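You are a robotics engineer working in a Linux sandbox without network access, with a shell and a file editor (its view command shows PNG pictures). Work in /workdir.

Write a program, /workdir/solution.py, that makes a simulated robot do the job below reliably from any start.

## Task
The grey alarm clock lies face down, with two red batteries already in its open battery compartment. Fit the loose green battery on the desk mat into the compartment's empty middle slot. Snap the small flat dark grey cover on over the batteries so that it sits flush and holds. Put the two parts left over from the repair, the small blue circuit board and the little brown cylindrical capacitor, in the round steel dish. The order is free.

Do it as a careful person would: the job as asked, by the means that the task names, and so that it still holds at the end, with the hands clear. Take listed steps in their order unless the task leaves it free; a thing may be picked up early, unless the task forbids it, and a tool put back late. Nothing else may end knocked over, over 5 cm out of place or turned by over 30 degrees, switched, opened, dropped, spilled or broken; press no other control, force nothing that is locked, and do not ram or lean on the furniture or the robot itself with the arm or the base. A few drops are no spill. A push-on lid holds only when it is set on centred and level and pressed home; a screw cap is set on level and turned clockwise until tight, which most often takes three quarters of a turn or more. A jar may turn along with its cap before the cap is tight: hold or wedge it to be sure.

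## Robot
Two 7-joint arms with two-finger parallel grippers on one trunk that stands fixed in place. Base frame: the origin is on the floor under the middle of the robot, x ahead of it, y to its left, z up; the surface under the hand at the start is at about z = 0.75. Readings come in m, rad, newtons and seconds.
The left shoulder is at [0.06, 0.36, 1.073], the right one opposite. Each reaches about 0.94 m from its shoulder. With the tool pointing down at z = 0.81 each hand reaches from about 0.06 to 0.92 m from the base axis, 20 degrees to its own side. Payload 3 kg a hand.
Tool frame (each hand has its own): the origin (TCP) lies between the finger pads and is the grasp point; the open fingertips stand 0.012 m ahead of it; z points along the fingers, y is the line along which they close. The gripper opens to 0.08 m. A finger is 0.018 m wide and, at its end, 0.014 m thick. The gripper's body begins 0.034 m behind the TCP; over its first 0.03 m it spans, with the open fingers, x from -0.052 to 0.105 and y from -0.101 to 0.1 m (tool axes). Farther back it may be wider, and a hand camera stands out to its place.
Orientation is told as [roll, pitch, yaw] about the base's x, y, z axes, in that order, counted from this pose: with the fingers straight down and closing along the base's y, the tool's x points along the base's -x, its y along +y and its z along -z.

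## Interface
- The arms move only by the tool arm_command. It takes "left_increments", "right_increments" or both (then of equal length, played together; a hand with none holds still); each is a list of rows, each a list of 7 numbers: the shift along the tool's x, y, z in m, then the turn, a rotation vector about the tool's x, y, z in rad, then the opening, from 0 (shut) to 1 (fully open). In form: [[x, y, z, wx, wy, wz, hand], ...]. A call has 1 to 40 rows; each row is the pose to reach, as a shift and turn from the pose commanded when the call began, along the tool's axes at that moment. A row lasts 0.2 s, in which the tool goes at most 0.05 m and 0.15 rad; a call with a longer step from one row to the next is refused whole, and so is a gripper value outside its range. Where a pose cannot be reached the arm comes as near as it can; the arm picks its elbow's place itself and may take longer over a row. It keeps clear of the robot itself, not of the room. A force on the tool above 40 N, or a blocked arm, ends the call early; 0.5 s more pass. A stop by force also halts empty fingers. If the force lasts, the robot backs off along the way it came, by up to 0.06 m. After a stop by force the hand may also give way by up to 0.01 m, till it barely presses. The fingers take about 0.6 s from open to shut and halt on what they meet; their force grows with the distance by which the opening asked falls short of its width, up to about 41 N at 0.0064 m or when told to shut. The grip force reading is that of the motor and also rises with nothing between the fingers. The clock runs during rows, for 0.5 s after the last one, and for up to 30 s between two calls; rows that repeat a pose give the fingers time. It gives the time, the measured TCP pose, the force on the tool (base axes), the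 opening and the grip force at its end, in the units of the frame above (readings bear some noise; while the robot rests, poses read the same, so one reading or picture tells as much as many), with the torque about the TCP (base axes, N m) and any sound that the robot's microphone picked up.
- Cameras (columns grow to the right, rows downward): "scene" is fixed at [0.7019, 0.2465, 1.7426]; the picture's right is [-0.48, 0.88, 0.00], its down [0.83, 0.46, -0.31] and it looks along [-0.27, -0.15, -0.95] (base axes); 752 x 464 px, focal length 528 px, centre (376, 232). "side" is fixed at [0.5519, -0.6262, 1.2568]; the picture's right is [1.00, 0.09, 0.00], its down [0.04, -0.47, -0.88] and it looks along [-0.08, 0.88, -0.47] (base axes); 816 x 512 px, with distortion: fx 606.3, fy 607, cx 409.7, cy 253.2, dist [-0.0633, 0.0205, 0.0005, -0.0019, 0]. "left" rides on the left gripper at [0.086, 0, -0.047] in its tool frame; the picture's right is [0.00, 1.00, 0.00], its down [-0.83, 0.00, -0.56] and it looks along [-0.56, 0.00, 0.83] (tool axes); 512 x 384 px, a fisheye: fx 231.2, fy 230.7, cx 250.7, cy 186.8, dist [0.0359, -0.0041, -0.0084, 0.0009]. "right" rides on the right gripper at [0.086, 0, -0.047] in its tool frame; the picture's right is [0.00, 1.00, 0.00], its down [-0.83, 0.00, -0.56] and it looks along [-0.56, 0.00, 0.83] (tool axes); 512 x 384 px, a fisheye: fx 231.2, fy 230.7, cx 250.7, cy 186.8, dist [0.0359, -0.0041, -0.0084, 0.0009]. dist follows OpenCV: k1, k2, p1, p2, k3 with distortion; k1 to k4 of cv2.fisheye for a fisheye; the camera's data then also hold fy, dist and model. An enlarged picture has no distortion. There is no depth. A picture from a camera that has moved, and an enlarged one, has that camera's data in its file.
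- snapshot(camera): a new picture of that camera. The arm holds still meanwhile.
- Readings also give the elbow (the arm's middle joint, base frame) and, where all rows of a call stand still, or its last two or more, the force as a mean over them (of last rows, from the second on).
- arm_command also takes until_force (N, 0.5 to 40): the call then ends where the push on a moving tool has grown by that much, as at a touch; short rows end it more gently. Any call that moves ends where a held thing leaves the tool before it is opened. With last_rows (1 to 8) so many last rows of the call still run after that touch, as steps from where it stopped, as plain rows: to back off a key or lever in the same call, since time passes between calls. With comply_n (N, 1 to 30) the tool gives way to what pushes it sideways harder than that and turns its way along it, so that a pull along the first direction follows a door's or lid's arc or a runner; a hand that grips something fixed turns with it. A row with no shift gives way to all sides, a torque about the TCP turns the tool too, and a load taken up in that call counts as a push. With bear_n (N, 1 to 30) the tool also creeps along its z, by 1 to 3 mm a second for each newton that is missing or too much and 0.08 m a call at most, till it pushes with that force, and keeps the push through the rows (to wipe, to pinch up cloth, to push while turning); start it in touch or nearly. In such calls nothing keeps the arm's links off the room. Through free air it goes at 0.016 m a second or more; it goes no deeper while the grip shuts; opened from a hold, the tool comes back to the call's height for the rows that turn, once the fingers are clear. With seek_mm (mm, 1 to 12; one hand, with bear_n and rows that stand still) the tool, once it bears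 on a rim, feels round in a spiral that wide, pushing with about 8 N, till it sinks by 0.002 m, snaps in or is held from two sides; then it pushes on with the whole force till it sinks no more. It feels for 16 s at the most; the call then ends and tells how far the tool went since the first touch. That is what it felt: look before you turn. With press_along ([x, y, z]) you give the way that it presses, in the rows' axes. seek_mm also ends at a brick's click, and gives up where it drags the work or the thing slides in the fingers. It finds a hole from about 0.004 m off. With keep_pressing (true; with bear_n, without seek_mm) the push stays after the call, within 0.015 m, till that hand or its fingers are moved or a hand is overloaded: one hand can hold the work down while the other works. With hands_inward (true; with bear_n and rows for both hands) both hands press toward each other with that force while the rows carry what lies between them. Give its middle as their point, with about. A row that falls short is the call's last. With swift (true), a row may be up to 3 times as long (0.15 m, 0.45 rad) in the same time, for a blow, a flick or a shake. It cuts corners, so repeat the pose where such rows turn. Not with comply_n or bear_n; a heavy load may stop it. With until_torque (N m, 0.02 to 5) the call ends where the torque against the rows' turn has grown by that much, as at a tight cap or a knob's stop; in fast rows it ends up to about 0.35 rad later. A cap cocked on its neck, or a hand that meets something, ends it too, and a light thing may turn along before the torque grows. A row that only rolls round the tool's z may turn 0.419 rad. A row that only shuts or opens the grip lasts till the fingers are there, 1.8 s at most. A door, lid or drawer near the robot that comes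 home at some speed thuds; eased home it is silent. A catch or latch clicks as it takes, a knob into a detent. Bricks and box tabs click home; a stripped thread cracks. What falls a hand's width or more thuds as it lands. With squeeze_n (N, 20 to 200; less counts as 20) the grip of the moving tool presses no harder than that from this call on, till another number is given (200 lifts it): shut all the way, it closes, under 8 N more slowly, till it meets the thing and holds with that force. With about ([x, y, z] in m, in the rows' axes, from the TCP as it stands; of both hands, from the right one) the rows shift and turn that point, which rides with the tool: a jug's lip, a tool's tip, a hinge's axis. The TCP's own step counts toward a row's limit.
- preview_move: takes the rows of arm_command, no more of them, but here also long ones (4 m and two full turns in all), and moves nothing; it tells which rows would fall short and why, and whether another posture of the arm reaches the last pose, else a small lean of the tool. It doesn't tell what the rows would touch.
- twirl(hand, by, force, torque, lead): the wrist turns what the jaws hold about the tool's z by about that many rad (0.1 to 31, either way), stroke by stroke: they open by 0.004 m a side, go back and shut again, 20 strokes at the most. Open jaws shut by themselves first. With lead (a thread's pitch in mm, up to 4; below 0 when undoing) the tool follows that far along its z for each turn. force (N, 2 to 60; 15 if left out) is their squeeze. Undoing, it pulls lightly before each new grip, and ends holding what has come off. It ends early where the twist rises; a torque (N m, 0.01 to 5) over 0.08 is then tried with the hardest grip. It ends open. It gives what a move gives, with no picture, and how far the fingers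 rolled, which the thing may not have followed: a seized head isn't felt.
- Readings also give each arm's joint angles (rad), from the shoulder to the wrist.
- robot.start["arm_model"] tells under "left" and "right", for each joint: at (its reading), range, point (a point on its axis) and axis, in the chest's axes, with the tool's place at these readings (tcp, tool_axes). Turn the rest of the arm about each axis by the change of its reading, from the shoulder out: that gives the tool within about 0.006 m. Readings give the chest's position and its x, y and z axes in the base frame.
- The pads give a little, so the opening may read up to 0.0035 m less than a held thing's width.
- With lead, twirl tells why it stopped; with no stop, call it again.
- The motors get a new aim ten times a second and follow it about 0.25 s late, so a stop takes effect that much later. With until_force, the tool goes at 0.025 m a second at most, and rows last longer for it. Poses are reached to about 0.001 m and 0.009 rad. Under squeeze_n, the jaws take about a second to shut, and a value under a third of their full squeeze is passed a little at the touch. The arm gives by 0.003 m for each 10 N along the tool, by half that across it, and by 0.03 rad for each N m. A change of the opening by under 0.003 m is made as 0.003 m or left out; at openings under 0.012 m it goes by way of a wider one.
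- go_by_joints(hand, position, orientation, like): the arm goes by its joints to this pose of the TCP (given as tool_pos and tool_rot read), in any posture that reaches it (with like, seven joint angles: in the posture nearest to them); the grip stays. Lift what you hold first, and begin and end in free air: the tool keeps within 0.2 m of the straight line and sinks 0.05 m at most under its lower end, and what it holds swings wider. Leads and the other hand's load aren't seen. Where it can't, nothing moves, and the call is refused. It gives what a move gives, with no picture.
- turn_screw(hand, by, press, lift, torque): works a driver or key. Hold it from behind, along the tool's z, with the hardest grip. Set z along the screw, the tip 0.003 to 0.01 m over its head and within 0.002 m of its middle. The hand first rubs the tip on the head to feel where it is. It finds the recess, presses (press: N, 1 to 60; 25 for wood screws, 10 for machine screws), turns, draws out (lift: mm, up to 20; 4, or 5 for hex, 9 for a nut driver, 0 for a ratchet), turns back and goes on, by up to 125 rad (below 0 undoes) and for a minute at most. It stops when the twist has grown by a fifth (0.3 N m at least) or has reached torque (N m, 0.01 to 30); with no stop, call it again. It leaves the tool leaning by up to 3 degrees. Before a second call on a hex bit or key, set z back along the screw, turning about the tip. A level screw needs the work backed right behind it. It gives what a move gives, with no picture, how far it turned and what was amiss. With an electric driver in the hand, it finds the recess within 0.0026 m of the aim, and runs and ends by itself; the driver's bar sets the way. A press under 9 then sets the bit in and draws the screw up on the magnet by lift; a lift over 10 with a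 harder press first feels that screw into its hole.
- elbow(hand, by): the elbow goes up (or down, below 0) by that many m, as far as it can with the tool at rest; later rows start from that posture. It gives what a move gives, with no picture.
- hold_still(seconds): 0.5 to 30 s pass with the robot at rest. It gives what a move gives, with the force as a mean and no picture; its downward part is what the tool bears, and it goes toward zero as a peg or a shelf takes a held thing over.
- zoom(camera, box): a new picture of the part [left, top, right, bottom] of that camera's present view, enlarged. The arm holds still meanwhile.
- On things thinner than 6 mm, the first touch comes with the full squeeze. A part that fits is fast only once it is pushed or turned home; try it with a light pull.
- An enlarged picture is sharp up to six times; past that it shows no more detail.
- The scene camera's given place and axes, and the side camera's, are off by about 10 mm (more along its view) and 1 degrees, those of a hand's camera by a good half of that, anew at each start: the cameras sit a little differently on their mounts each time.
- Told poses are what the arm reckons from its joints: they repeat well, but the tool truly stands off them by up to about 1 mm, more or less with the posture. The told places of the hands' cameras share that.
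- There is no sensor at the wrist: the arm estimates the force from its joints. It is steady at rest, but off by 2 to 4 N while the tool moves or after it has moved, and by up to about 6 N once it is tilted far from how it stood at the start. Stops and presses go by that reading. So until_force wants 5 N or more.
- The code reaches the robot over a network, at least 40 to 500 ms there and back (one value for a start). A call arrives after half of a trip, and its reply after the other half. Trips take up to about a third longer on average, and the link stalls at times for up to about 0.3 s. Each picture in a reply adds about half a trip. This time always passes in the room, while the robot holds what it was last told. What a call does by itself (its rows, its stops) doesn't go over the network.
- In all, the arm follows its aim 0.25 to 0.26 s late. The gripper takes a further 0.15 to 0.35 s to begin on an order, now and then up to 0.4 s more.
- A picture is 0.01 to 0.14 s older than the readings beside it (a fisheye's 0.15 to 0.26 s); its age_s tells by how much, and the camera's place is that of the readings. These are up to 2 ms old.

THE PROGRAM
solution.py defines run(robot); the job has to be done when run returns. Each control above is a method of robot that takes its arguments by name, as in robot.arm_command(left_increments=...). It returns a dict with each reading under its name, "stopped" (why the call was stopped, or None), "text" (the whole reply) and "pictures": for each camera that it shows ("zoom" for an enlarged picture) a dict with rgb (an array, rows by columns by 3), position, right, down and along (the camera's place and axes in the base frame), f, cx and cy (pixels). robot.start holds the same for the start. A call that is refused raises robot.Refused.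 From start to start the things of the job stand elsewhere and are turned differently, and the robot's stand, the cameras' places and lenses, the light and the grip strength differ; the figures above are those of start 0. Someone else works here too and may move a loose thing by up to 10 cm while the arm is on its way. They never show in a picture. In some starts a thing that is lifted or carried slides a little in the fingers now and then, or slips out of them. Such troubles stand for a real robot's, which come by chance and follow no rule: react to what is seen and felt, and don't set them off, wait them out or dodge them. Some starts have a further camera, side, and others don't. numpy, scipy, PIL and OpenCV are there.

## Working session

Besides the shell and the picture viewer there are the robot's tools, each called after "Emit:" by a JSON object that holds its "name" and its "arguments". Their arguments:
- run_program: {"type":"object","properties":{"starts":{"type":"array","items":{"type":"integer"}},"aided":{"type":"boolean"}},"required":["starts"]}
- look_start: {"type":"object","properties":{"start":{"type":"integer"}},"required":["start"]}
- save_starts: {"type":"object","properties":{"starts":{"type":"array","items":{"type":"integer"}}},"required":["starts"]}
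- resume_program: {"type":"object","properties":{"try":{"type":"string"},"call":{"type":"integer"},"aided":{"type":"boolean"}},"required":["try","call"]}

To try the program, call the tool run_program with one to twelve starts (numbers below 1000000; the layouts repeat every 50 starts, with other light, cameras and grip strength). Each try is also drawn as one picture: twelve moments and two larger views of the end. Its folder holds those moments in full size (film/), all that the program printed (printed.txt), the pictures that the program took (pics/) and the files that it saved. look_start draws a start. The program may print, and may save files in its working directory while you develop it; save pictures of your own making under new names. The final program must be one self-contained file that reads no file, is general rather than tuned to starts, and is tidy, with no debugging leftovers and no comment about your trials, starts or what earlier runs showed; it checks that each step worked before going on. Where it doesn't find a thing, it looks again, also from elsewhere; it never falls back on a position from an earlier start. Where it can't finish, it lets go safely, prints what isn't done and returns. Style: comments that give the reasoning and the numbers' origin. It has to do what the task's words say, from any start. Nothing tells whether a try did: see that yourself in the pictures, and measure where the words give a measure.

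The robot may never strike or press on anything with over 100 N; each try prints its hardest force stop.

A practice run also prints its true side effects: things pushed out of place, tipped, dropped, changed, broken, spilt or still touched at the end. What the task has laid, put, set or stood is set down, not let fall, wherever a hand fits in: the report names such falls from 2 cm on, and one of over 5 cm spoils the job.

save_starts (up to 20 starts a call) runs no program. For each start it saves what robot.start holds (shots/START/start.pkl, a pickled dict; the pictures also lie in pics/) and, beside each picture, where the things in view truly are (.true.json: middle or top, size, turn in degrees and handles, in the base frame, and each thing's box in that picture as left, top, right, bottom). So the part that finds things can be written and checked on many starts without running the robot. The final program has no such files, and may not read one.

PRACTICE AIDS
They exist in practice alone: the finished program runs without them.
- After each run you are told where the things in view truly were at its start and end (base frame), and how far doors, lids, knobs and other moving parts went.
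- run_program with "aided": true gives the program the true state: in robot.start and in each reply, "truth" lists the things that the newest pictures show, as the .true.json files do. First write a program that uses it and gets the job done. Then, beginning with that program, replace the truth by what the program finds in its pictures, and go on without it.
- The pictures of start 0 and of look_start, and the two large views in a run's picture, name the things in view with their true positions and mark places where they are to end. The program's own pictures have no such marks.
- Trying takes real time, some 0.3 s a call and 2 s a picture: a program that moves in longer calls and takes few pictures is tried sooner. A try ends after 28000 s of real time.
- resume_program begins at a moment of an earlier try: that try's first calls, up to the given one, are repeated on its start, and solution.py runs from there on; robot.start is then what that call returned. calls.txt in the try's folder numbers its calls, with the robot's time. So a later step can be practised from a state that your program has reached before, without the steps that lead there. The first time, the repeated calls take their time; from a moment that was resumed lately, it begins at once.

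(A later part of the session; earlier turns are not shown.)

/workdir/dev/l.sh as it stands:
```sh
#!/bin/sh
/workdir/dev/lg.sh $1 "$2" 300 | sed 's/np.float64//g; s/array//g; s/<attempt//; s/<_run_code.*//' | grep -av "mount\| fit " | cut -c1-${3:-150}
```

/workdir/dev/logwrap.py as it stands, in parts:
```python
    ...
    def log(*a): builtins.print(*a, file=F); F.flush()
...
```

Emit:
{"name": "run_program", "arguments": {"starts": [1019,2000,2001,2002,2003,2004,2005,2006], "aided": true}}

```text
start 1019: the program ran to its end; ended at 445 s after 239 calls; force stops 0; side effects: none; picture: runs/040_start1019/film.png
truly, at the start (base frame, m): small battery middle [0.531, -0.106, 0.758], turned 160.0 degrees; centre clock battery slot top [0.603, 0.225, 0.779], turned -95.0 degrees; alarm clock middle [0.605, 0.246, 0.772], turned -95.0 degrees; salvaged circuit board middle [0.552, -0.188, 0.757], turned 29.0 degrees; steel parts dish middle [0.68, -0.1, 0.774], turned -90.0 degrees; capacitor middle [0.544, -0.01, 0.759], turned 114.0 degrees; space key middle [0.667, 0.325, 0.782], slid to -0.0 (shut 0.0, open 0.004); test lead plug middle [0.486, 0.29, 0.787], turned -5.0 degrees; b key middle [0.686, 0.327, 0.782], slid to -0.0 (shut 0.0, open 0.004); plastic jug middle [0.634, -0.363, 0.818], turned -10.0 degrees; v key middle [0.687, 0.346, 0.782], slid to -0.0 (shut 0.0, open 0.004); alt key middle [0.669, 0.397, 0.782], slid to -0.0 (shut 0.0, open 0.004); n key middle [0.686, 0.308, 0.782], slid to -0.0 (shut 0.0, open 0.004); small battery middle [0.591, 0.227, 0.785], turned -92.0 degrees; c key middle [0.688, 0.365, 0.782], slid to -0.0 (shut 0.0, open 0.004); test lead plug middle [0.485, 0.276, 0.787], turned -5.0 degrees
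truly, at the end (base frame, m): small battery middle [0.606, 0.22, 0.784], turned -95.0 degrees; centre clock battery slot top [0.606, 0.22, 0.779], turned -95.0 degrees; alarm clock middle [0.608, 0.241, 0.772], turned -95.0 degrees; salvaged circuit board middle [0.698, -0.098, 0.771], turned -82.0 degrees; steel parts dish middle [0.68, -0.1, 0.774], turned -90.0 degrees; capacitor middle [0.657, -0.111, 0.773], turned 98.0 degrees; fine brush middle [0.536, 0.505, 0.756], turned -22.0 degrees; range dial middle [0.481, 0.325, 0.783], turned to 135.0 degrees (shut 0.0, open 270.0); multimeter middle [0.481, 0.329, 0.766], turned -5.0 degrees; test lead plug middle [0.486, 0.29, 0.787], turned -5.0 degrees; test lead plug middle [0.485, 0.276, 0.787], turned -5.0 degrees; test probe middle [0.557, 0.321, 0.759], turned -88.0 degrees; phone middle [0.523, 0.649, 0.758], turned -70.0 degrees; phone charger middle [0.497, 0.739, 0.818], turned -90.0 degrees; ctrl key middle [0.671, 0.444, 0.782], slid to -0.0 (shut 0.0, open 0.004); sys key middle [0.67, 0.42, 0.782], slid to -0.0 (shut 0.0, open 0.004)
truly, parts that move: space key slides from 0 (shut) to 4 (open) mm: -0 at the start, -0 to -0 on the way, -0 at the end; b key slides from 0 (shut) to 4 (open) mm: -0 at the start, -0 to -0 on the way, -0 at the end; v key slides from 0 (shut) to 4 (open) mm: -0 at the start, -0 to -0 on the way, -0 at the end; alt key slides from 0 (shut) to 4 (open) mm: -0 at the start, -0 to -0 on the way, -0 at the end; n key slides from 0 (shut) to 4 (open) mm: -0 at the start, -0 to -0 on the way, -0 at the end; c key slides from 0 (shut) to 4 (open) mm: -0 at the start, -0 to -0 on the way, -0 at the end; range dial turns from 0 (shut) to 270 (open) degrees: 135 at the start,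 135 to 135 on the way, 135 at the end; keypad enter key slides from 0 (shut) to 4 (open) mm: -0 at the start, -0 to -0 on the way, -0 at the end

start 2000: the program ran to its end; ended at 377 s after 246 calls; force stops 0; side effects: none; picture: runs/040_start2000/film.png
truly, at the start (base frame, m): small battery middle [0.48, 0.022, 0.758], turned 84.0 degrees; centre clock battery slot top [0.603, 0.275, 0.779], turned -95.0 degrees; alarm clock middle [0.605, 0.296, 0.772], turned -95.0 degrees; salvaged circuit board middle [0.534, -0.113, 0.757], turned 133.0 degrees; steel parts dish middle [0.702, -0.04, 0.774], turned -86.0 degrees; capacitor middle [0.453, 0.037, 0.759], turned -89.0 degrees; range dial middle [0.481, 0.375, 0.783], turned to 135.0 degrees (shut 0.0, open 270.0); test lead plug middle [0.486, 0.34, 0.787], turned -5.0 degrees; test lead plug middle [0.485, 0.327, 0.787], turned -5.0 degrees; multimeter middle [0.481, 0.379, 0.766], turned -5.0 degrees; test probe middle [0.557, 0.371, 0.759], turned -88.0 degrees; alt key middle [0.669, 0.447, 0.782], slid to -0.0 (shut 0.0, open 0.004); sys key middle [0.67, 0.471, 0.782], slid to -0.0 (shut 0.0, open 0.004); space key middle [0.667, 0.375, 0.782], slid to -0.0 (shut 0.0, open 0.004); ctrl key middle [0.671, 0.494, 0.782], slid to -0.0 (shut 0.0, open 0.004); ribbon cable middle [0.567, 0.296, 0.777], its own corners [[0.564, 0.304, 0.762], [0.564, 0.287, 0.762], [0.577, 0.288, 0.788], [0.578, 0.305, 0.788]], 53% lying open
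truly, at the end (base frame, m): small battery middle [0.604, 0.278, 0.784], turned -95.0 degrees; centre clock battery slot top [0.604, 0.278, 0.779], turned -95.0 degrees; alarm clock middle [0.605, 0.299, 0.772], turned -95.0 degrees; salvaged circuit board middle [0.72, -0.036, 0.771], turned 101.0 degrees; steel parts dish middle [0.702, -0.04, 0.774], turned -86.0 degrees; capacitor middle [0.678, -0.047, 0.773], turned 102.0 degrees; range dial middle [0.481, 0.375, 0.783], turned to 135.0 degrees (shut 0.0, open 270.0); test lead plug middle [0.486, 0.34, 0.787], turned -5.0 degrees; multimeter middle [0.481, 0.379, 0.766], turned -5.0 degrees; test lead plug middle [0.485, 0.327, 0.787], turned -5.0 degrees; fine brush middle [0.536, 0.555, 0.756], turned -22.0 degrees; test probe middle [0.557, 0.371, 0.759], turned -88.0 degrees; ribbon cable middle [0.567, 0.299, 0.778], its own corners [[0.564, 0.307, 0.762], [0.564, 0.29, 0.762], [0.577, 0.29, 0.788], [0.579, 0.307, 0.788]], 53% lying open; sys key middle [0.67, 0.471, 0.782], slid to -0.0 (shut 0.0, open 0.004); ctrl key middle [0.671, 0.494, 0.782], slid to -0.0 (shut 0.0, open 0.004); alt key middle [0.669, 0.447, 0.782], slid to -0.0 (shut 0.0, open 0.004)
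truly, parts that move: range dial turns from 0 (shut) to 270 (open) degrees: 135 at the start, 135 to 135 on the way, 135 at the end; alt key slides from 0 (shut) to 4 (open) mm: -0 at the start, -0 to -0 on the way, -0 at the end; sys key slides from 0 (shut) to 4 (open) mm: -0 at the start, -0 to -0 on the way, -0 at the end; space key slides from 0 (shut) to 4 (open) mm: -0 at the start, -0 to -0 on the way, -0 at the end; ctrl key slides from 0 (shut) to 4 (open) mm: -0 at the start, -0 to -0 on the way, -0 at the end; monitor power button slides from 0 (shut) to 2 (open) mm: -0 at the start, -0 to -0 on the way, -0 at the end; keypad plus key slides from 0 (shut) to 4 (open) mm: -0 at the start, -0 to -0 on the way, -0 at the end; menu mouse button slides from 0 (shut) to 1 (open) mm: -0 at the start, -0 to -0 on the way, -0 at the end

start 2001: the program ran to its end; ended at 384 s after 238 calls; force stops 0; side effects: none; picture: runs/040_start2001/film.png
truly, at the start (base frame, m): small battery middle [0.416, -0.053, 0.758], turned 10.0 degrees; centre clock battery slot top [0.553, 0.175, 0.779], turned -95.0 degrees; alarm clock middle [0.555, 0.196, 0.772], turned -95.0 degrees; salvaged circuit board middle [0.387, -0.199, 0.757], turned 105.0 degrees; steel parts dish middle [0.62, -0.168, 0.774], turned 6.0 degrees; capacitor middle [0.425, -0.139, 0.759], turned 40.0 degrees; second alt key middle [0.615, 0.204, 0.782], slid to -0.0 (shut 0.0, open 0.004); space key middle [0.617, 0.275, 0.782], slid to -0.0 (shut 0.0, open 0.004); m key middle [0.635, 0.239, 0.782], slid to -0.0 (shut 0.0, open 0.004); comma key middle [0.635, 0.22, 0.782], slid to -0.0 (shut 0.0, open 0.004); n key middle [0.636, 0.258, 0.782], slid to -0.0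 (shut 0.0, open 0.004); small battery middle [0.564, 0.174, 0.785], turned -92.0 degrees; period key middle [0.634, 0.201, 0.782], slid to -0.0 (shut 0.0, open 0.004); b key middle [0.636, 0.277, 0.782], slid to -0.0 (shut 0.0, open 0.004); fn key middle [0.614, 0.18, 0.782], slid to -0.0 (shut 0.0, open 0.004); small battery middle [0.541, 0.177, 0.785], turned -92.0 degrees
truly, at the end (base frame, m): small battery middle [0.555, 0.174, 0.784], turned -95.0 degrees; centre clock battery slot top [0.555, 0.174, 0.779], turned -95.0 degrees; alarm clock middle [0.557, 0.195, 0.772], turned -95.0 degrees; salvaged circuit board middle [0.64, -0.168, 0.771], turned 94.0 degrees; steel parts dish middle [0.621, -0.168, 0.774], turned 6.0 degrees; capacitor middle [0.595, -0.159, 0.773], turned -87.0 degrees; fine brush middle [0.486, 0.455, 0.756], turned -22.0 degrees; phone charger middle [0.447, 0.689, 0.818], turned -90.0 degrees; lamp adaptor middle [0.481, 0.689, 0.822], turned -90.0 degrees; phone middle [0.473, 0.599, 0.758], turned -70.0 degrees; lamp lead middle [0.526, 0.685, 0.812]; ctrl key middle [0.621, 0.394, 0.782], slid to -0.0 (shut 0.0, open 0.004); travel adaptor middle [0.399, 0.686, 0.798], turned -90.0 degrees; sys key middle [0.62, 0.37, 0.782], slid to -0.0 (shut 0.0, open 0.004); range dial middle [0.431, 0.275, 0.783], turned to 135.0 degrees (shut 0.0, open 270.0); shift key middle [0.64, 0.384, 0.782], slid to -0.0 (shut 0.0, open 0.004)
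truly, parts that move: second alt key slides from 0 (shut) to 4 (open) mm: -0 at the start, -0 to -0 on the way, -0 at the end; space key slides from 0 (shut) to 4 (open) mm: -0 at the start, -0 to -0 on the way, -0 at the end; m key slides from 0 (shut) to 4 (open) mm: -0 at the start, -0 to -0 on the way, -0 at the end; comma key slides from 0 (shut) to 4 (open) mm: -0 at the start, -0 to -0 on the way, -0 at the end; n key slides from 0 (shut) to 4 (open) mm: -0 at the start, -0 to -0 on the way, -0 at the end; period key slides from 0 (shut) to 4 (open) mm: -0 at the start, -0 to -0 on the way, -0 at the end; b key slides from 0 (shut) to 4 (open) mm: -0 at the start, -0 to -0 on the way, -0 at the end; fn key slides from 0 (shut) to 4 (open) mm: -0 at the start, -0 to -0 on the way, -0 at the end

start 2002: the program ran to its end; ended at 458 s after 272 calls; force stops 0; side effects: none; picture: runs/040_start2002/film.png
truly, at the start (base frame, m): small battery middle [0.606, -0.016, 0.758], turned -75.0 degrees; centre clock battery slot top [0.653, 0.225, 0.779], turned -95.0 degrees; alarm clock middle [0.655, 0.246, 0.772], turned -95.0 degrees; salvaged circuit board middle [0.591, -0.19, 0.757], turned -101.0 degrees; steel parts dish middle [0.73, -0.1, 0.774], turned -90.0 degrees; capacitor middle [0.621, -0.091, 0.759], turned 53.0 degrees; range dial middle [0.531, 0.325, 0.783], turned to 135.0 degrees (shut 0.0, open 270.0); test lead plug middle [0.536, 0.29, 0.787], turned -5.0 degrees; test lead plug middle [0.535, 0.276, 0.787], turned -5.0 degrees; multimeter middle [0.531, 0.329, 0.766], turned -5.0 degrees; test probe middle [0.607, 0.321, 0.759], turned -88.0 degrees; ribbon cable middle [0.617, 0.246, 0.777], its own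 corners [[0.614, 0.254, 0.762], [0.614, 0.237, 0.762], [0.627, 0.237, 0.788], [0.628, 0.254, 0.788]], 53% lying open; menu mouse button middle [0.635, 0.044, 0.775], slid to -0.0 (shut 0.0, open 0.001); computer mouse middle [0.597, 0.061, 0.773], turned -91.0 degrees; small battery middle [0.641, 0.227, 0.785], turned -92.0 degrees; scroll wheel middle [0.631, 0.06, 0.777], turned to -0.0 degrees (shut 0.0, open 360.0)
truly, at the end (base frame, m): small battery middle [0.654, 0.224, 0.784], turned -95.0 degrees; centre clock battery slot top [0.655, 0.224, 0.779], turned -95.0 degrees; alarm clock middle [0.656, 0.245, 0.772], turned -95.0 degrees; salvaged circuit board middle [0.747, -0.099, 0.771], turned 96.0 degrees; steel parts dish middle [0.73, -0.1, 0.774], turned -90.0 degrees; capacitor middle [0.703, -0.099, 0.773], turned -84.0 degrees; range dial middle [0.531, 0.325, 0.783], turned to 135.0 degrees (shut 0.0, open 270.0); fine brush middle [0.586, 0.505, 0.756], turned -22.0 degrees; multimeter middle [0.531, 0.329, 0.766], turned -5.0 degrees; test lead plug middle [0.536, 0.29, 0.787], turned -5.0 degrees; test lead plug middle [0.535, 0.276, 0.787], turned -5.0 degrees; phone middle [0.573, 0.649, 0.758], turned -70.0 degrees; phone charger middle [0.547, 0.739, 0.818], turned -90.0 degrees; test probe middle [0.607, 0.321, 0.759], turned -88.0 degrees; travel adaptor middle [0.499, 0.736, 0.798], turned -90.0 degrees; test lead middle [0.475, 0.399, 0.694]
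truly, parts that move: range dial turns from 0 (shut) to 270 (open) degrees: 135 at the start, 135 to 135 on the way, 135 at the end; menu mouse button slides from 0 (shut) to 1 (open) mm: -0 at the start, -0 to -0 on the way, -0 at the end; scroll wheel turns from 0 (shut) to 360 (open) degrees: -0 at the start, -0 to -0 on the way, -0 at the end; keypad enter key slides from 0 (shut) to 4 (open) mm: -0 at the start, -0 to -0 on the way, -0 at the end; monitor power button slides from 0 (shut) to 2 (open) mm: -0 at the start, -0 to -0 on the way, -0 at the end; keypad plus key slides from 0 (shut) to 4 (open) mm: -0 at the start, -0 to -0 on the way, -0 at the end; keypad period key slides from 0 (shut) to 4 (open) mm: -0 at the start, -0 to -0 on the way, -0 at the end; keypad minus key slides from 0 (shut) to 4 (open) mm: -0 at the start, -0 to -0 on the way, -0 at the end

start 2003: the program ran to its end; ended at 456 s after 271 calls; force stops 0; side effects: none; picture: runs/040_start2003/film.png
truly, at the start (base frame, m): small battery middle [0.545, -0.042, 0.758], turned -85.0 degrees; centre clock battery slot top [0.653, 0.225, 0.779], turned -95.0 degrees; alarm clock middle [0.655, 0.246, 0.772], turned -95.0 degrees; salvaged circuit board middle [0.528, -0.115, 0.757], turned 130.0 degrees; steel parts dish middle [0.73, -0.1, 0.774], turned -90.0 degrees; capacitor middle [0.62, -0.068, 0.759], turned -56.0 degrees; test lead plug middle [0.536, 0.29, 0.787], turned -5.0 degrees; range dial middle [0.531, 0.325, 0.783], turned to 135.0 degrees (shut 0.0, open 270.0); test lead plug middle [0.535, 0.276, 0.787], turned -5.0 degrees; multimeter middle [0.531, 0.329, 0.766], turned -5.0 degrees; test probe middle [0.607, 0.321, 0.759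], turned -88.0 degrees; ribbon cable middle [0.617, 0.246, 0.777], its own corners [[0.614, 0.254, 0.762], [0.614, 0.237, 0.762], [0.627, 0.237, 0.788], [0.628, 0.254, 0.788]], 53% lying open; small battery middle [0.641, 0.227, 0.785], turned -92.0 degrees; clock circuit board middle [0.599, 0.239, 0.757], turned -90.0 degrees; small battery middle [0.664, 0.224, 0.785], turned -92.0 degrees; computer power button middle [0.755, -0.503, 1.121], slid to -0.0 (shut 0.0, open 0.002)
truly, at the end (base frame, m): small battery middle [0.657, 0.231, 0.784], turned -94.0 degrees; centre clock battery slot top [0.657, 0.231, 0.779], turned -94.0 degrees; alarm clock middle [0.659, 0.251, 0.772], turned -94.0 degrees; salvaged circuit board middle [0.749, -0.099, 0.771], turned 96.0 degrees; steel parts dish middle [0.731, -0.1, 0.774], turned -90.0 degrees; capacitor middle [0.703, -0.095, 0.773], turned -84.0 degrees; range dial middle [0.531, 0.325, 0.783], turned to 135.0 degrees (shut 0.0, open 270.0); fine brush middle [0.586, 0.505, 0.756], turned -22.0 degrees; multimeter middle [0.531, 0.329, 0.766], turned -5.0 degrees; test lead plug middle [0.536, 0.29, 0.787], turned -5.0 degrees; test lead plug middle [0.535, 0.276, 0.787], turned -5.0 degrees; phone middle [0.573, 0.649, 0.758], turned -70.0 degrees; phone charger middle [0.547, 0.739, 0.818], turned -90.0 degrees; test probe middle [0.607, 0.321, 0.759], turned -88.0 degrees; travel adaptor middle [0.499, 0.736, 0.798], turned -90.0 degrees; test lead middle [0.475, 0.399, 0.694]
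truly, parts that move: range dial turns from 0 (shut) to 270 (open) degrees: 135 at the start, 135 to 135 on the way, 135 at the end; computer power button slides from 0 (shut) to 2 (open) mm: -0 at the start, -0 to -0 on the way, -0 at the end; menu mouse button slides from 0 (shut) to 1 (open) mm: -0 at the start, -0 to -0 on the way, -0 at the end; keypad enter key slides from 0 (shut) to 4 (open) mm: -0 at the start, -0 to -0 on the way, -0 at the end; main mouse button slides from 0 (shut) to 1 (open) mm: -0 at the start, -0 to -0 on the way, -0 at the end; scroll wheel turns from 0 (shut) to 360 (open) degrees: -0 at the start, -0 to -0 on the way, -0 at the end; monitor power button slides from 0 (shut) to 2 (open) mm: -0 at the start, -0 to -0 on the way, -0 at the end; keypad plus key slides from 0 (shut) to 4 (open) mm: -0 at the start, -0 to -0 on the way, -0 at the end

start 2004: the program ran to its end; ended at 489 s after 315 calls; force stops 0; side effects: none; picture: runs/040_start2004/film.png
truly, at the start (base frame, m): small battery middle [0.517, -0.23, 0.758], turned 81.0 degrees; centre clock battery slot top [0.603, 0.175, 0.779], turned -95.0 degrees; alarm clock middle [0.605, 0.196, 0.772], turned -95.0 degrees; salvaged circuit board middle [0.454, -0.192, 0.757], turned -88.0 degrees; steel parts dish middle [0.663, -0.145, 0.774], turned 96.0 degrees; capacitor middle [0.523, -0.086, 0.759], turned 78.0 degrees; plastic jug middle [0.634, -0.413, 0.818], turned -10.0 degrees; test lead plug middle [0.486, 0.24, 0.787], turned -5.0 degrees; range dial middle [0.481, 0.275, 0.783], turned to 135.0 degrees (shut 0.0, open 270.0); test lead plug middle [0.485, 0.226, 0.787], turned -5.0 degrees; space key middle [0.667, 0.275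, 0.782], slid to -0.0 (shut 0.0, open 0.004); alt key middle [0.669, 0.347, 0.782], slid to -0.0 (shut 0.0, open 0.004); sys key middle [0.67, 0.37, 0.782], slid to -0.0 (shut 0.0, open 0.004); c key middle [0.688, 0.315, 0.782], slid to -0.0 (shut 0.0, open 0.004); v key middle [0.687, 0.296, 0.782], slid to -0.0 (shut 0.0, open 0.004); ribbon cable middle [0.567, 0.196, 0.777], its own corners [[0.564, 0.204, 0.762], [0.564, 0.187, 0.762], [0.577, 0.187, 0.788], [0.578, 0.204, 0.788]], 53% lying open
truly, at the end (base frame, m): small battery middle [0.609, 0.182, 0.784], turned -94.0 degrees; centre clock battery slot top [0.608, 0.182, 0.779], turned -94.0 degrees; alarm clock middle [0.61, 0.203, 0.772], turned -94.0 degrees; salvaged circuit board middle [0.681, -0.148, 0.771], turned 94.0 degrees; steel parts dish middle [0.663, -0.145, 0.774], turned 96.0 degrees; capacitor middle [0.637, -0.142, 0.773], turned -86.0 degrees; fine brush middle [0.536, 0.455, 0.756], turned -22.0 degrees; phone charger middle [0.497, 0.689, 0.818], turned -90.0 degrees; phone middle [0.523, 0.599, 0.758], turned -70.0 degrees; lamp adaptor middle [0.531, 0.689, 0.822], turned -90.0 degrees; travel adaptor middle [0.449, 0.686, 0.798], turned -90.0 degrees; range dial middle [0.481, 0.275, 0.783], turned to 135.0 degrees (shut 0.0, open 270.0); lamp lead middle [0.576, 0.685, 0.812]; multimeter middle [0.481, 0.279, 0.766], turned -5.0 degrees; test lead plug middle [0.486, 0.24, 0.787], turned -5.0 degrees; ctrl key middle [0.671, 0.394, 0.782], slid to -0.0 (shut 0.0, open 0.004)
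truly, parts that move: range dial turns from 0 (shut) to 270 (open) degrees: 135 at the start, 135 to 135 on the way, 135 at the end; space key slides from 0 (shut) to 4 (open) mm: -0 at the start, -0 to -0 on the way, -0 at the end; alt key slides from 0 (shut) to 4 (open) mm: -0 at the start, -0 to -0 on the way, -0 at the end; sys key slides from 0 (shut) to 4 (open) mm: -0 at the start, -0 to -0 on the way, -0 at the end; c key slides from 0 (shut) to 4 (open) mm: -0 at the start, -0 to -0 on the way, -0 at the end; v key slides from 0 (shut) to 4 (open) mm: -0 at the start, -0 to -0 on the way, -0 at the end; menu mouse button slides from 0 (shut) to 1 (open) mm: -0 at the start, -0 to -0 on the way, -0 at the end; scroll wheel turns from 0 (shut) to 360 (open) degrees: -0 at the start, -0 to -0 on the way, -0 at the end

start 2005: the program ran to its end; ended at 572 s after 384 calls; force stops 0; side effects: none; picture: runs/040_start2005/film.png
truly, at the start (base frame, m): small battery middle [0.439, -0.155, 0.758], turned 112.0 degrees; centre clock battery slot top [0.603, 0.175, 0.779], turned -95.0 degrees; alarm clock middle [0.605, 0.196, 0.772], turned -95.0 degrees; salvaged circuit board middle [0.434, -0.247, 0.757], turned -160.0 degrees; steel parts dish middle [0.682, -0.206, 0.774], turned -171.0 degrees; capacitor middle [0.564, -0.062, 0.759], turned -77.0 degrees; plastic jug middle [0.634, -0.413, 0.818], turned -10.0 degrees; space key middle [0.667, 0.275, 0.782], slid to -0.0 (shut 0.0, open 0.004); small battery middle [0.591, 0.177, 0.785], turned -92.0 degrees; small battery middle [0.614, 0.175, 0.785], turned -92.0 degrees; second alt key middle [0.665, 0.204, 0.782], slid to -0.0 (shut 0.0, open 0.004); n key middle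 [0.686, 0.258, 0.782], slid to -0.0 (shut 0.0, open 0.004); m key middle [0.685, 0.239, 0.782], slid to -0.0 (shut 0.0, open 0.004); b key middle [0.686, 0.277, 0.782], slid to -0.0 (shut 0.0, open 0.004); ribbon cable middle [0.567, 0.196, 0.777], its own corners [[0.564, 0.204, 0.762], [0.564, 0.187, 0.762], [0.577, 0.188, 0.788], [0.578, 0.205, 0.788]], 53% lying open; comma key middle [0.684, 0.22, 0.782], slid to -0.0 (shut 0.0, open 0.004)
truly, at the end (base frame, m): small battery middle [0.598, 0.174, 0.784], turned -85.0 degrees; centre clock battery slot top [0.598, 0.174, 0.779], turned -85.0 degrees; alarm clock middle [0.596, 0.194, 0.772], turned -85.0 degrees; salvaged circuit board middle [0.664, -0.21, 0.771], turned 105.0 degrees; steel parts dish middle [0.682, -0.206, 0.774], turned -171.0 degrees; capacitor middle [0.66, -0.213, 0.779], turned 92.0 degrees; fine brush middle [0.536, 0.455, 0.756], turned -22.0 degrees; phone charger middle [0.497, 0.69, 0.818], turned -90.0 degrees; phone middle [0.523, 0.6, 0.758], turned -70.0 degrees; lamp adaptor middle [0.531, 0.69, 0.822], turned -90.0 degrees; travel adaptor middle [0.449, 0.686, 0.798], turned -90.0 degrees; range dial middle [0.481, 0.275, 0.783], turned to 135.0 degrees (shut 0.0, open 270.0); lamp lead middle [0.576, 0.685, 0.812]; multimeter middle [0.481, 0.279, 0.766], turned -5.0 degrees; test lead plug middle [0.486, 0.24, 0.787], turned -5.0 degrees; ctrl key middle [0.671, 0.394, 0.782], slid to -0.0 (shut 0.0, open 0.004)
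truly, parts that move: space key slides from 0 (shut) to 4 (open) mm: -0 at the start, -0 to -0 on the way, -0 at the end; second alt key slides from 0 (shut) to 4 (open) mm: -0 at the start, -0 to -0 on the way, -0 at the end; n key slides from 0 (shut) to 4 (open) mm: -0 at the start, -0 to -0 on the way, -0 at the end; m key slides from 0 (shut) to 4 (open) mm: -0 at the start, -0 to -0 on the way, -0 at the end; b key slides from 0 (shut) to 4 (open) mm: -0 at the start, -0 to -0 on the way, -0 at the end; comma key slides from 0 (shut) to 4 (open) mm: -0 at the start, -0 to -0 on the way, -0 at the end; range dial turns from 0 (shut) to 270 (open) degrees: 135 at the start, 135 to 135 on the way, 135 at the end; menu mouse button slides from 0 (shut) to 1 (open) mm: -0 at the start, -0 to -0 on the way, -0 at the end

start 2006: the program ran to its end; ended at 547 s after 271 calls; force stops 0; side effects: none; picture: runs/040_start2006/film.png
truly, at the start (base frame, m): small battery middle [0.474, -0.232, 0.758], turned 46.0 degrees; centre clock battery slot top [0.653, 0.175, 0.779], turned -95.0 degrees; alarm clock middle [0.655, 0.196, 0.772], turned -95.0 degrees; salvaged circuit board middle [0.616, -0.2, 0.757], turned -165.0 degrees; steel parts dish middle [0.73, -0.15, 0.774], turned -90.0 degrees; capacitor middle [0.553, -0.087, 0.759], turned 94.0 degrees; test lead plug middle [0.536, 0.24, 0.787], turned -5.0 degrees; test lead plug middle [0.535, 0.226, 0.787], turned -5.0 degrees; range dial middle [0.531, 0.275, 0.783], turned to 135.0 degrees (shut 0.0, open 270.0); multimeter middle [0.531, 0.279, 0.766], turned -5.0 degrees; plastic jug middle [0.684, -0.413, 0.818], turned -10.0 degrees; ribbon cable middle [0.617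, 0.196, 0.777], its own corners [[0.614, 0.204, 0.762], [0.614, 0.187, 0.762], [0.627, 0.187, 0.788], [0.628, 0.204, 0.788]], 53% lying open; small battery middle [0.641, 0.177, 0.785], turned -92.0 degrees; test probe middle [0.607, 0.271, 0.759], turned -88.0 degrees; clock circuit board middle [0.599, 0.189, 0.757], turned -90.0 degrees; small battery middle [0.664, 0.174, 0.785], turned -92.0 degrees
truly, at the end (base frame, m): small battery middle [0.654, 0.179, 0.784], turned -89.0 degrees; centre clock battery slot top [0.654, 0.179, 0.779], turned -89.0 degrees; alarm clock middle [0.653, 0.2, 0.772], turned -89.0 degrees; salvaged circuit board middle [0.748, -0.149, 0.771], turned 93.0 degrees; steel parts dish middle [0.73, -0.15, 0.774], turned -90.0 degrees; capacitor middle [0.704, -0.141, 0.773], turned -88.0 degrees; phone charger middle [0.547, 0.689, 0.818], turned -90.0 degrees; fine brush middle [0.586, 0.455, 0.756], turned -22.0 degrees; travel adaptor middle [0.499, 0.686, 0.798], turned -90.0 degrees; phone middle [0.573, 0.599, 0.758], turned -70.0 degrees; lamp adaptor middle [0.581, 0.689, 0.822], turned -90.0 degrees; range dial middle [0.531, 0.275, 0.783], turned to 135.0 degrees (shut 0.0, open 270.0); multimeter middle [0.531, 0.279, 0.766], turned -5.0 degrees; lamp lead middle [0.626, 0.685, 0.812]; test lead plug middle [0.536, 0.24, 0.787], turned -5.0 degrees; test lead plug middle [0.535, 0.226, 0.787], turned -5.0 degrees
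truly, parts that move: range dial turns from 0 (shut) to 270 (open) degrees: 135 at the start, 135 to 135 on the way, 135 at the end; menu mouse button slides from 0 (shut) to 1 (open) mm: -0 at the start, -0 to -0 on the way, -0 at the end; main mouse button slides from 0 (shut) to 1 (open) mm: -0 at the start, -0 to -0 on the way, -0 at the end; keypad enter key slides from 0 (shut) to 4 (open) mm: -0 at the start, -0 to -0 on the way, -0 at the end; keypad period key slides from 0 (shut) to 4 (open) mm: -0 at the start, -0 to -0 on the way, -0 at the end; scroll wheel turns from 0 (shut) to 360 (open) degrees: -0 at the start, -0 to -0 on the way, -0 at the end; back thumb button slides from 0 (shut) to 1 (open) mm: -0 at the start, -0 to -0 on the way, -0 at the end; forward thumb button slides from 0 (shut) to 1 (open) mm: -0 at the start, -0 to -0 on the way, -0 at the end
```

```bash
cd /workdir; cat dev/lg.sh; cat > dev/s.sh <<'E'
#!/bin/sh
# s.sh NNN : the notable lines of each start
for d in /workdir/runs/$1_start*; do echo "== $(basename $d) pinches $(grep -ac '\] *press ' $d/log.txt) $(tail -1 $d/log.txt)"
grep -a "SETBACK\|JUMP\|SLID\|Not done\|Traceback\| under \| drag " $d/log.txt | grep -av "JUMP \(pcb\|cap\|bat\|cov\).*release\|JUMP.*set_opening<release" | sed 's/<attempt//; s/<_run_code.*//; s/^ *//' | cut -c1-${2:-150}
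grep -a "\] *snap\|\] *after\|\] *cover " $d/log.txt | tail -3 | sed 's/np.float64//g' | cut -c1-110 | tr '\n' ' '; echo; done
E
chmod +x dev/s.sh; dev/s.sh 040
```

```text
#!/bin/sh
# short log of runs: lg.sh 023
for d in /workdir/runs/$1_start${2:-*}; do echo "== $(basename $d)"; grep -v '^      \|\] t[0-9.]* held\| now clock' $d/log.txt | cut -c1-${3:-190}; done
== 040_start1019 pinches 2 calls 239 pics 56 t 444.8 cpu 21
[223]    snap snap 32 [-3.8  5.5 25. ] 0.7956 0.794 [225]    after 0.7941 [229]    cover [-0.9 -1. ] 0.2 0.7951 0.82 
== 040_start2000 pinches 1 calls 246 pics 63 t 377.4 cpu 20
[32] t37.7 JUMP pcb [0.598, -0.136, 0.757] 135.0 0 [0.753, 0.761] from [0.541, -0.116, 0.757] settle<pick<put_in_dish
[33] SETBACK Set the circuit board is no longer where it was
[153] t217.6 SLID bat [-11.8  -1.1   6.5  -0.3   0.   -0.2   9.2] [0.603, 0.272, 0.81] [0.805, 0.815] settle<carry<lay_battery<fit_battery
[227]    snap snap 29 [-4.6  1.1 23.1] 0.7949 0.7932 [229]    after 0.7937 [233]    cover [ 2.2 -0.1] -0.1 0.7952 0.81 
== 040_start2001 pinches 2 calls 238 pics 56 t 384.4 cpu 20
[222]    snap snap 29 [-5.8  1.8 24.1] 0.7953 0.7936 [224]    after 0.794 [228]    cover [-1.  -1.9] 0.3 0.7953 0.82 
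== 040_start2002 pinches 2 calls 272 pics 64 t 458.4 cpu 35
[71] t114.1 SLID cap [ 4.6  0.7  8.4 -0.3  3.   0.  11.4] [0.703, -0.099, 0.809] [0.802, 0.816] settle<carry<put_in_dish
[203] t331.6 JUMP cov [0.654, 0.358, 0.755] -91.0 0 [0.753, 0.757] from [0.65, 0.42, 0.806] settle<carry<approach_slot<lay_cover<fit_cover
[203] SETBACK Set stopped in row 4 (left hand): the held thing left the tool; the commanded pose is now the 
[253]    snap snap 29 [-3.1  0.7 20.7] 0.7956 0.7938 [255]    after 0.7942 [259]    cover [-0.8 -0.3] 0.6 0.7935 0.79 
== 040_start2003 pinches 2 calls 271 pics 63 t 456.2 cpu 31
[41] t65.3 SLID pcb [ 0.5  0.3 11.7 -0.2  1.   0.2 31.1] [0.748, -0.098, 0.806] [0.802, 0.81] settle<carry<put_in_dish
[207] SETBACK Set stopped in row 3 (left hand): the held thing left the tool; the commanded pose is now the 
[252]    snap snap 20 [-3.5  0.3 14.1] 0.7957 0.7943 [254]    after 0.7946 [258]    cover [-0.1 -1.8] 0.1 0.7952 0.82 
== 040_start2004 pinches 2 calls 315 pics 78 t 489.3 cpu 46
[38] t51.1 JUMP pcb [0.538, -0.173, 0.757] -151.0 0 [0.753, 0.761] from [0.453, -0.192, 0.808] settle<carry<put_in_dish
[38] SETBACK Set stopped in row 11 (right hand): the held thing left the tool; the commanded pose is now th
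[59] t76.7 SLID pcb [-1.3 -0.6  9.8 -0.5  1.  -0.1 31. ] [0.681, -0.148, 0.807] [0.803, 0.811] settle<carry<put_in_dish
[90] t123.3 SLID cap [ 7.5 -0.3  8.2 -0.5  0.   0.  11.4] [0.63, -0.138, 0.809] [0.803, 0.815] settle<carry<put_in_dish
[150] t214.1 SLID bat [-12.3   0.4  10.   -0.2   4.   -0.1   8.9] [0.611, 0.249, 0.806] [0.8, 0.813] settle<carry<approach_slot<lay_battery<fit_batter
[224] SETBACK Set stopped in row 3 (left hand): the held thing left the tool; the commanded pose is now the 
[250] t377.4 JUMP cov [0.604, 0.323, 0.755] -92.0 0 [0.753, 0.757] from [0.599, 0.371, 0.806] settle<carry<approach_slot<lay_cover<fit_cover
[250] SETBACK Set stopped in row 4 (left hand): the held thing left the tool; the commanded pose is now the 
[281] t426.5 JUMP cov [0.607, 0.183, 0.795] -95.0 0 [0.793, 0.797] from [0.612, 0.245, 0.806] settle<carry<lay_cover<fit_cover
[281] SETBACK Set stopped in row 3 (left hand): the held thing left the tool; the commanded pose is now the 
[299]    snap snap 32 [-4.6  4.2 24.4] 0.7954 0.7938 [301]    after 0.7943 [305]    cover [ 0.9 -1.2] -0.5 0.7934 0.82 
== 040_start2005 pinches 2 calls 384 pics 112 t 571.8 cpu 34
[38] t51.5 JUMP pcb [0.665, -0.21, 0.771] 105.0 0 [0.767, 0.775] from [0.433, -0.246, 0.808] settle<carry<put_in_dish
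[38] SETBACK Set stopped in row 14 (right hand): the held thing left the tool; the commanded pose is now th
[127] SETBACK Set the battery compartment is no longer where it was
[128] t190.1 SLID bat [10.2  0.3  9.2 -0.4  5.  -0.3  9.2] [0.431, -0.136, 0.807] [0.8, 0.814] settle<carry<set_down<let_go
[248] SETBACK Set stopped in row 3 (left hand): the held thing left the tool; the commanded pose is now the 
[319] SETBACK Set the circuit board is nowhere to be seen
[339] SETBACK Set the circuit board is nowhere to be seen
[359] SETBACK Set the circuit board is nowhere to be seen
[379] SETBACK Set the circuit board is nowhere to be seen
[384] Not done: the circuit board (the circuit board is nowhere to be seen).
[292]    snap snap 17 [-3.8  2.4 12.9] 0.7955 0.794 [294]    after 0.7945 [298]    cover [ 0.6 -1. ] -0.9 0.7944 0.82 
== 040_start2006 pinches 2 calls 271 pics 61 t 547.2 cpu 21
[155] t310.3 SLID bat [10.1  0.  10.4 -0.1  4.   0.1  9. ] [0.648, 0.123, 0.808] [0.802, 0.815] settle<carry<approach_slot<lay_battery<fit_battery
[253]    snap snap 32 [-4.   2.7 21.8] 0.7958 0.7943 [255]    after 0.7947 [259]    cover [-0.9 -1.6] -0.3 0.7935 0.82 
```

```bash
cd /workdir; grep -a "clock" runs/040_start2005/log.txt runs/040_start2006/log.txt runs/040_start2004/log.txt runs/040_start2003/log.txt | cut -c1-210; dev/l.sh 040 2005 170 | sed -n 1,60p
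```

```text
runs/040_start2005/log.txt:    [197] t287.4 now clock [0.597, 0.201, 0.772] -84.0 0 [0.753, 0.792] from [0.605, 0.196, 0.772] pinch<fit_battery<attempt
runs/040_start2005/log.txt:    [213] t310.6 now clock [0.596, 0.198, 0.772] -84.0 0 [0.753, 0.792] from [0.597, 0.201, 0.772] pinch<fit_battery<attempt
runs/040_start2005/log.txt:    [218] t317.5 now clock [0.597, 0.192, 0.772] -84.0 0 [0.753, 0.792] from [0.596, 0.198, 0.772] pinch<fit_battery<attempt
runs/040_start2005/log.txt:    [279] t422.7 now clock [0.596, 0.195, 0.772] -84.0 0 [0.753, 0.792] from [0.597, 0.192, 0.772] touch<lay_cover<fit_cover<attempt
runs/040_start2006/log.txt:    [177] t348.5 now clock [0.652, 0.199, 0.772] -89.0 0 [0.753, 0.792] from [0.655, 0.196, 0.772] pinch<fit_battery<attempt
runs/040_start2004/log.txt:    [158] t222.8 now clock [0.605, 0.2, 0.772] -95.0 0 [0.753, 0.792] from [0.605, 0.196, 0.772] lay_battery<fit_battery<attempt
runs/040_start2004/log.txt:    [170] t242.9 now clock [0.607, 0.198, 0.772] -95.0 0 [0.753, 0.792] from [0.605, 0.2, 0.772] pinch<fit_battery<attempt
runs/040_start2004/log.txt:    [174] t248.4 now clock [0.607, 0.202, 0.772] -95.0 0 [0.753, 0.792] from [0.607, 0.198, 0.772] pinch<fit_battery<attempt
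runs/040_start2004/log.txt:    [194] t277.0 now clock [0.609, 0.204, 0.772] -95.0 0 [0.753, 0.792] from [0.607, 0.202, 0.772] pinch<fit_battery<attempt
runs/040_start2003/log.txt:    [156] t247.3 now clock [0.657, 0.248, 0.772] -95.0 0 [0.753, 0.792] from [0.655, 0.246, 0.772] pinch<fit_battery<attempt
runs/040_start2003/log.txt:    [176] t278.1 now clock [0.659, 0.254, 0.772] -94.0 0 [0.753, 0.792] from [0.657, 0.248, 0.772] pinch<fit_battery<attempt
runs/040_start2003/log.txt:    [178] t281.1 now clock [0.657, 0.252, 0.772] -94.0 0 [0.753, 0.792] from [0.659, 0.254, 0.772] pinch<fit_battery<attempt
== 040_start2005
[28]    grasp circuit board [ 0.433  -0.2463  0.755 ] turn 0 open 0.038 True room 0.0137 floor 0.753
[32]    glance circuit board (([3.7, 1.2, 0. ]), (-0.2), 0.97)
[34]    touch 0.7537
    [38] t51.5 JUMP pcb [0.665, -0.21, 0.771] 105.0 0 [0.767, 0.775] from [0.433, -0.246, 0.808] settle<carry<put_in_dish
    [38] ODD settle<carry<put_in_dish ['stopped in row 14 (right hand): the held thing left the tool; the commanded pose is now the measured one']
[38] SETBACK Set stopped in row 14 (right hand): the held thing left the tool; the commanded pose is now th
[55]    grasp capacitor [ 0.5646 -0.0693  0.759 ] turn 0 open 0.018 True room 0.0348 floor 0.753
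[59]    glance capacitor (([ 2.3, -4.8, 10.9]), (-0.5), (0.89))
[61]    touch 0.7537
[68]    glance dish (([ 0.,  0., 28.]), (0.0), 0.3)
[70]    dish floor 0.0094
    [72] t102.2 now cap [0.66, -0.213, 0.779] 92.0 37 [0.77, 0.788] from [0.656, -0.214, 0.78] rise<release<put_in_dish
[114]    grasp battery [ 0.4353 -0.1453  0.7582] turn 0 open 0.0165 True room 0.0057 floor 0.753
[119]    glance battery (([-1.5,  3. ,  0. ]), (-0.1), 0.96)
[121]    touch 0.7536
[127]    glance battery compartment None
[127] SETBACK Set the battery compartment is no longer where it was
    [128] t190.1 SLID bat [10.2  0.3  9.2 -0.4  5.  -0.3  9.2] [0.431, -0.136, 0.807] [0.8, 0.814] settle<carry<set_down<let_go
[143]    grasp battery [ 0.4274 -0.1271  0.7582] turn 0 open 0.0165 False room 0.0071 floor 0.753
[147]    glance battery (([-0.6,  1.7,  6.4]), (0.2), 0.94)
[149]    touch 0.7535
[165]    grasp battery [ 0.4859 -0.1753  0.7582] turn 0 open 0.0165 True room 0.1 floor 0.753
[169]    glance battery (([-0.6,  0.7,  5.4]), (0.0), 0.95)
[171]    touch 0.7537
[177]    glance battery compartment (([-0.1,  0.4,  0. ]), (-0.3), 0.86)
[182]    lay short -0.0004
    [184] t269.2 now bat [0.603, 0.175, 0.79] -95.0 15 [0.779, 0.8] from [0.603, 0.177, 0.796] set_opening<release<lay_battery<fit_battery
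[188]    battery [-0.7 -1. ] -0.8
    [197] t287.4 now bat [0.6, 0.18, 0.789] -83.0 12 [0.779, 0.798] from [0.603, 0.175, 0.79] pinch<fit_battery
    [199] t290.1 now bat [0.598, 0.178, 0.789] -83.0 12 [0.779, 0.799] from [0.6, 0.18, 0.789] pinch<fit_battery
[202]    battery [ 0.2 -1.2] 0.3
[207]    press 0.7972 0.7972 [0.7 2.1 0.2]
    [216] t314.8 now bat [0.599, 0.178, 0.786] -84.0 3 [0.78, 0.792] from [0.598, 0.178, 0.789] pinch<fit_battery
    [218] t317.5 now bat [0.599, 0.172, 0.786] -85.0 3 [0.78, 0.792] from [0.599, 0.178, 0.786] pinch<fit_battery
[222]    battery [-0.  -0.9] -0.4
[227]    press 0.7903 0.7894 [-0.2  1.9 11.7]
[231]    battery [-0.1 -1.2] -0.4
[234]    cover [195.6 -21.7] -5.9 0.756 0.83
[238]    grasp cover [0.6003 0.3696 0.756 ] turn 0 open 0.046 True room 0.0114 floor 0.753
[243]    glance cover (([-0.3, -0.9,  0. ]), (0.0), 0.65)
[245]    touch 0.7535
    [248] ODD rise<pick<lay_cover<fit_cover ['stopped in row 3 (left hand): the held thing left the tool; the commanded pose is now the measured one']
[248] SETBACK Set stopped in row 3 (left hand): the held thing left the tool; the commanded pose is now the 
[252]    lean 0 [0.587  0.3211 0.7954] 0 0.27
[252]    lean 12 [0.5833 0.2533 0.7751] 6 0.3
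[252]    lean 24 [0.5838 0.2514 0.7714] 8 0.27
[252]    lean 36 [0.5839 0.2552 0.7771] 6 0.3
[252]    lean 48 [0.5846 0.2582 0.7827] 6 0.31
[256]    battery [-0.1 -1. ] -0.1
[259]    cover [194.7 -21.2] -6.3 0.756 0.84
[263]    grasp cover [0.6004 0.3695 0.756 ] turn 0 open 0.046 True room 0.0116 floor 0.753
[268]    glance cover (([-0.6, -0.6,  0. ]), (0.0), 0.66)
[270]    touch 0.7536
[276]    glance battery compartment (([-0.9, -0.4,  0. ]), (-0.4), 0.75)
    [279] t422.7 now bat [0.598, 0.174, 0.784] -84.0 0 [0.779, 0.789] from [0.599, 0.172, 0.786] touch<lay_cover<fit_cover
[285]    cover [ 0.3 -0.4] -0.4 0.7953 0.83
    [292] ODD bear<press_cover<fit_cover ['heard: snap']
[292]    snap snap 17 [-3.8  2.4 12.9] 0.7955 0.794
[294]    after 0.7945
```

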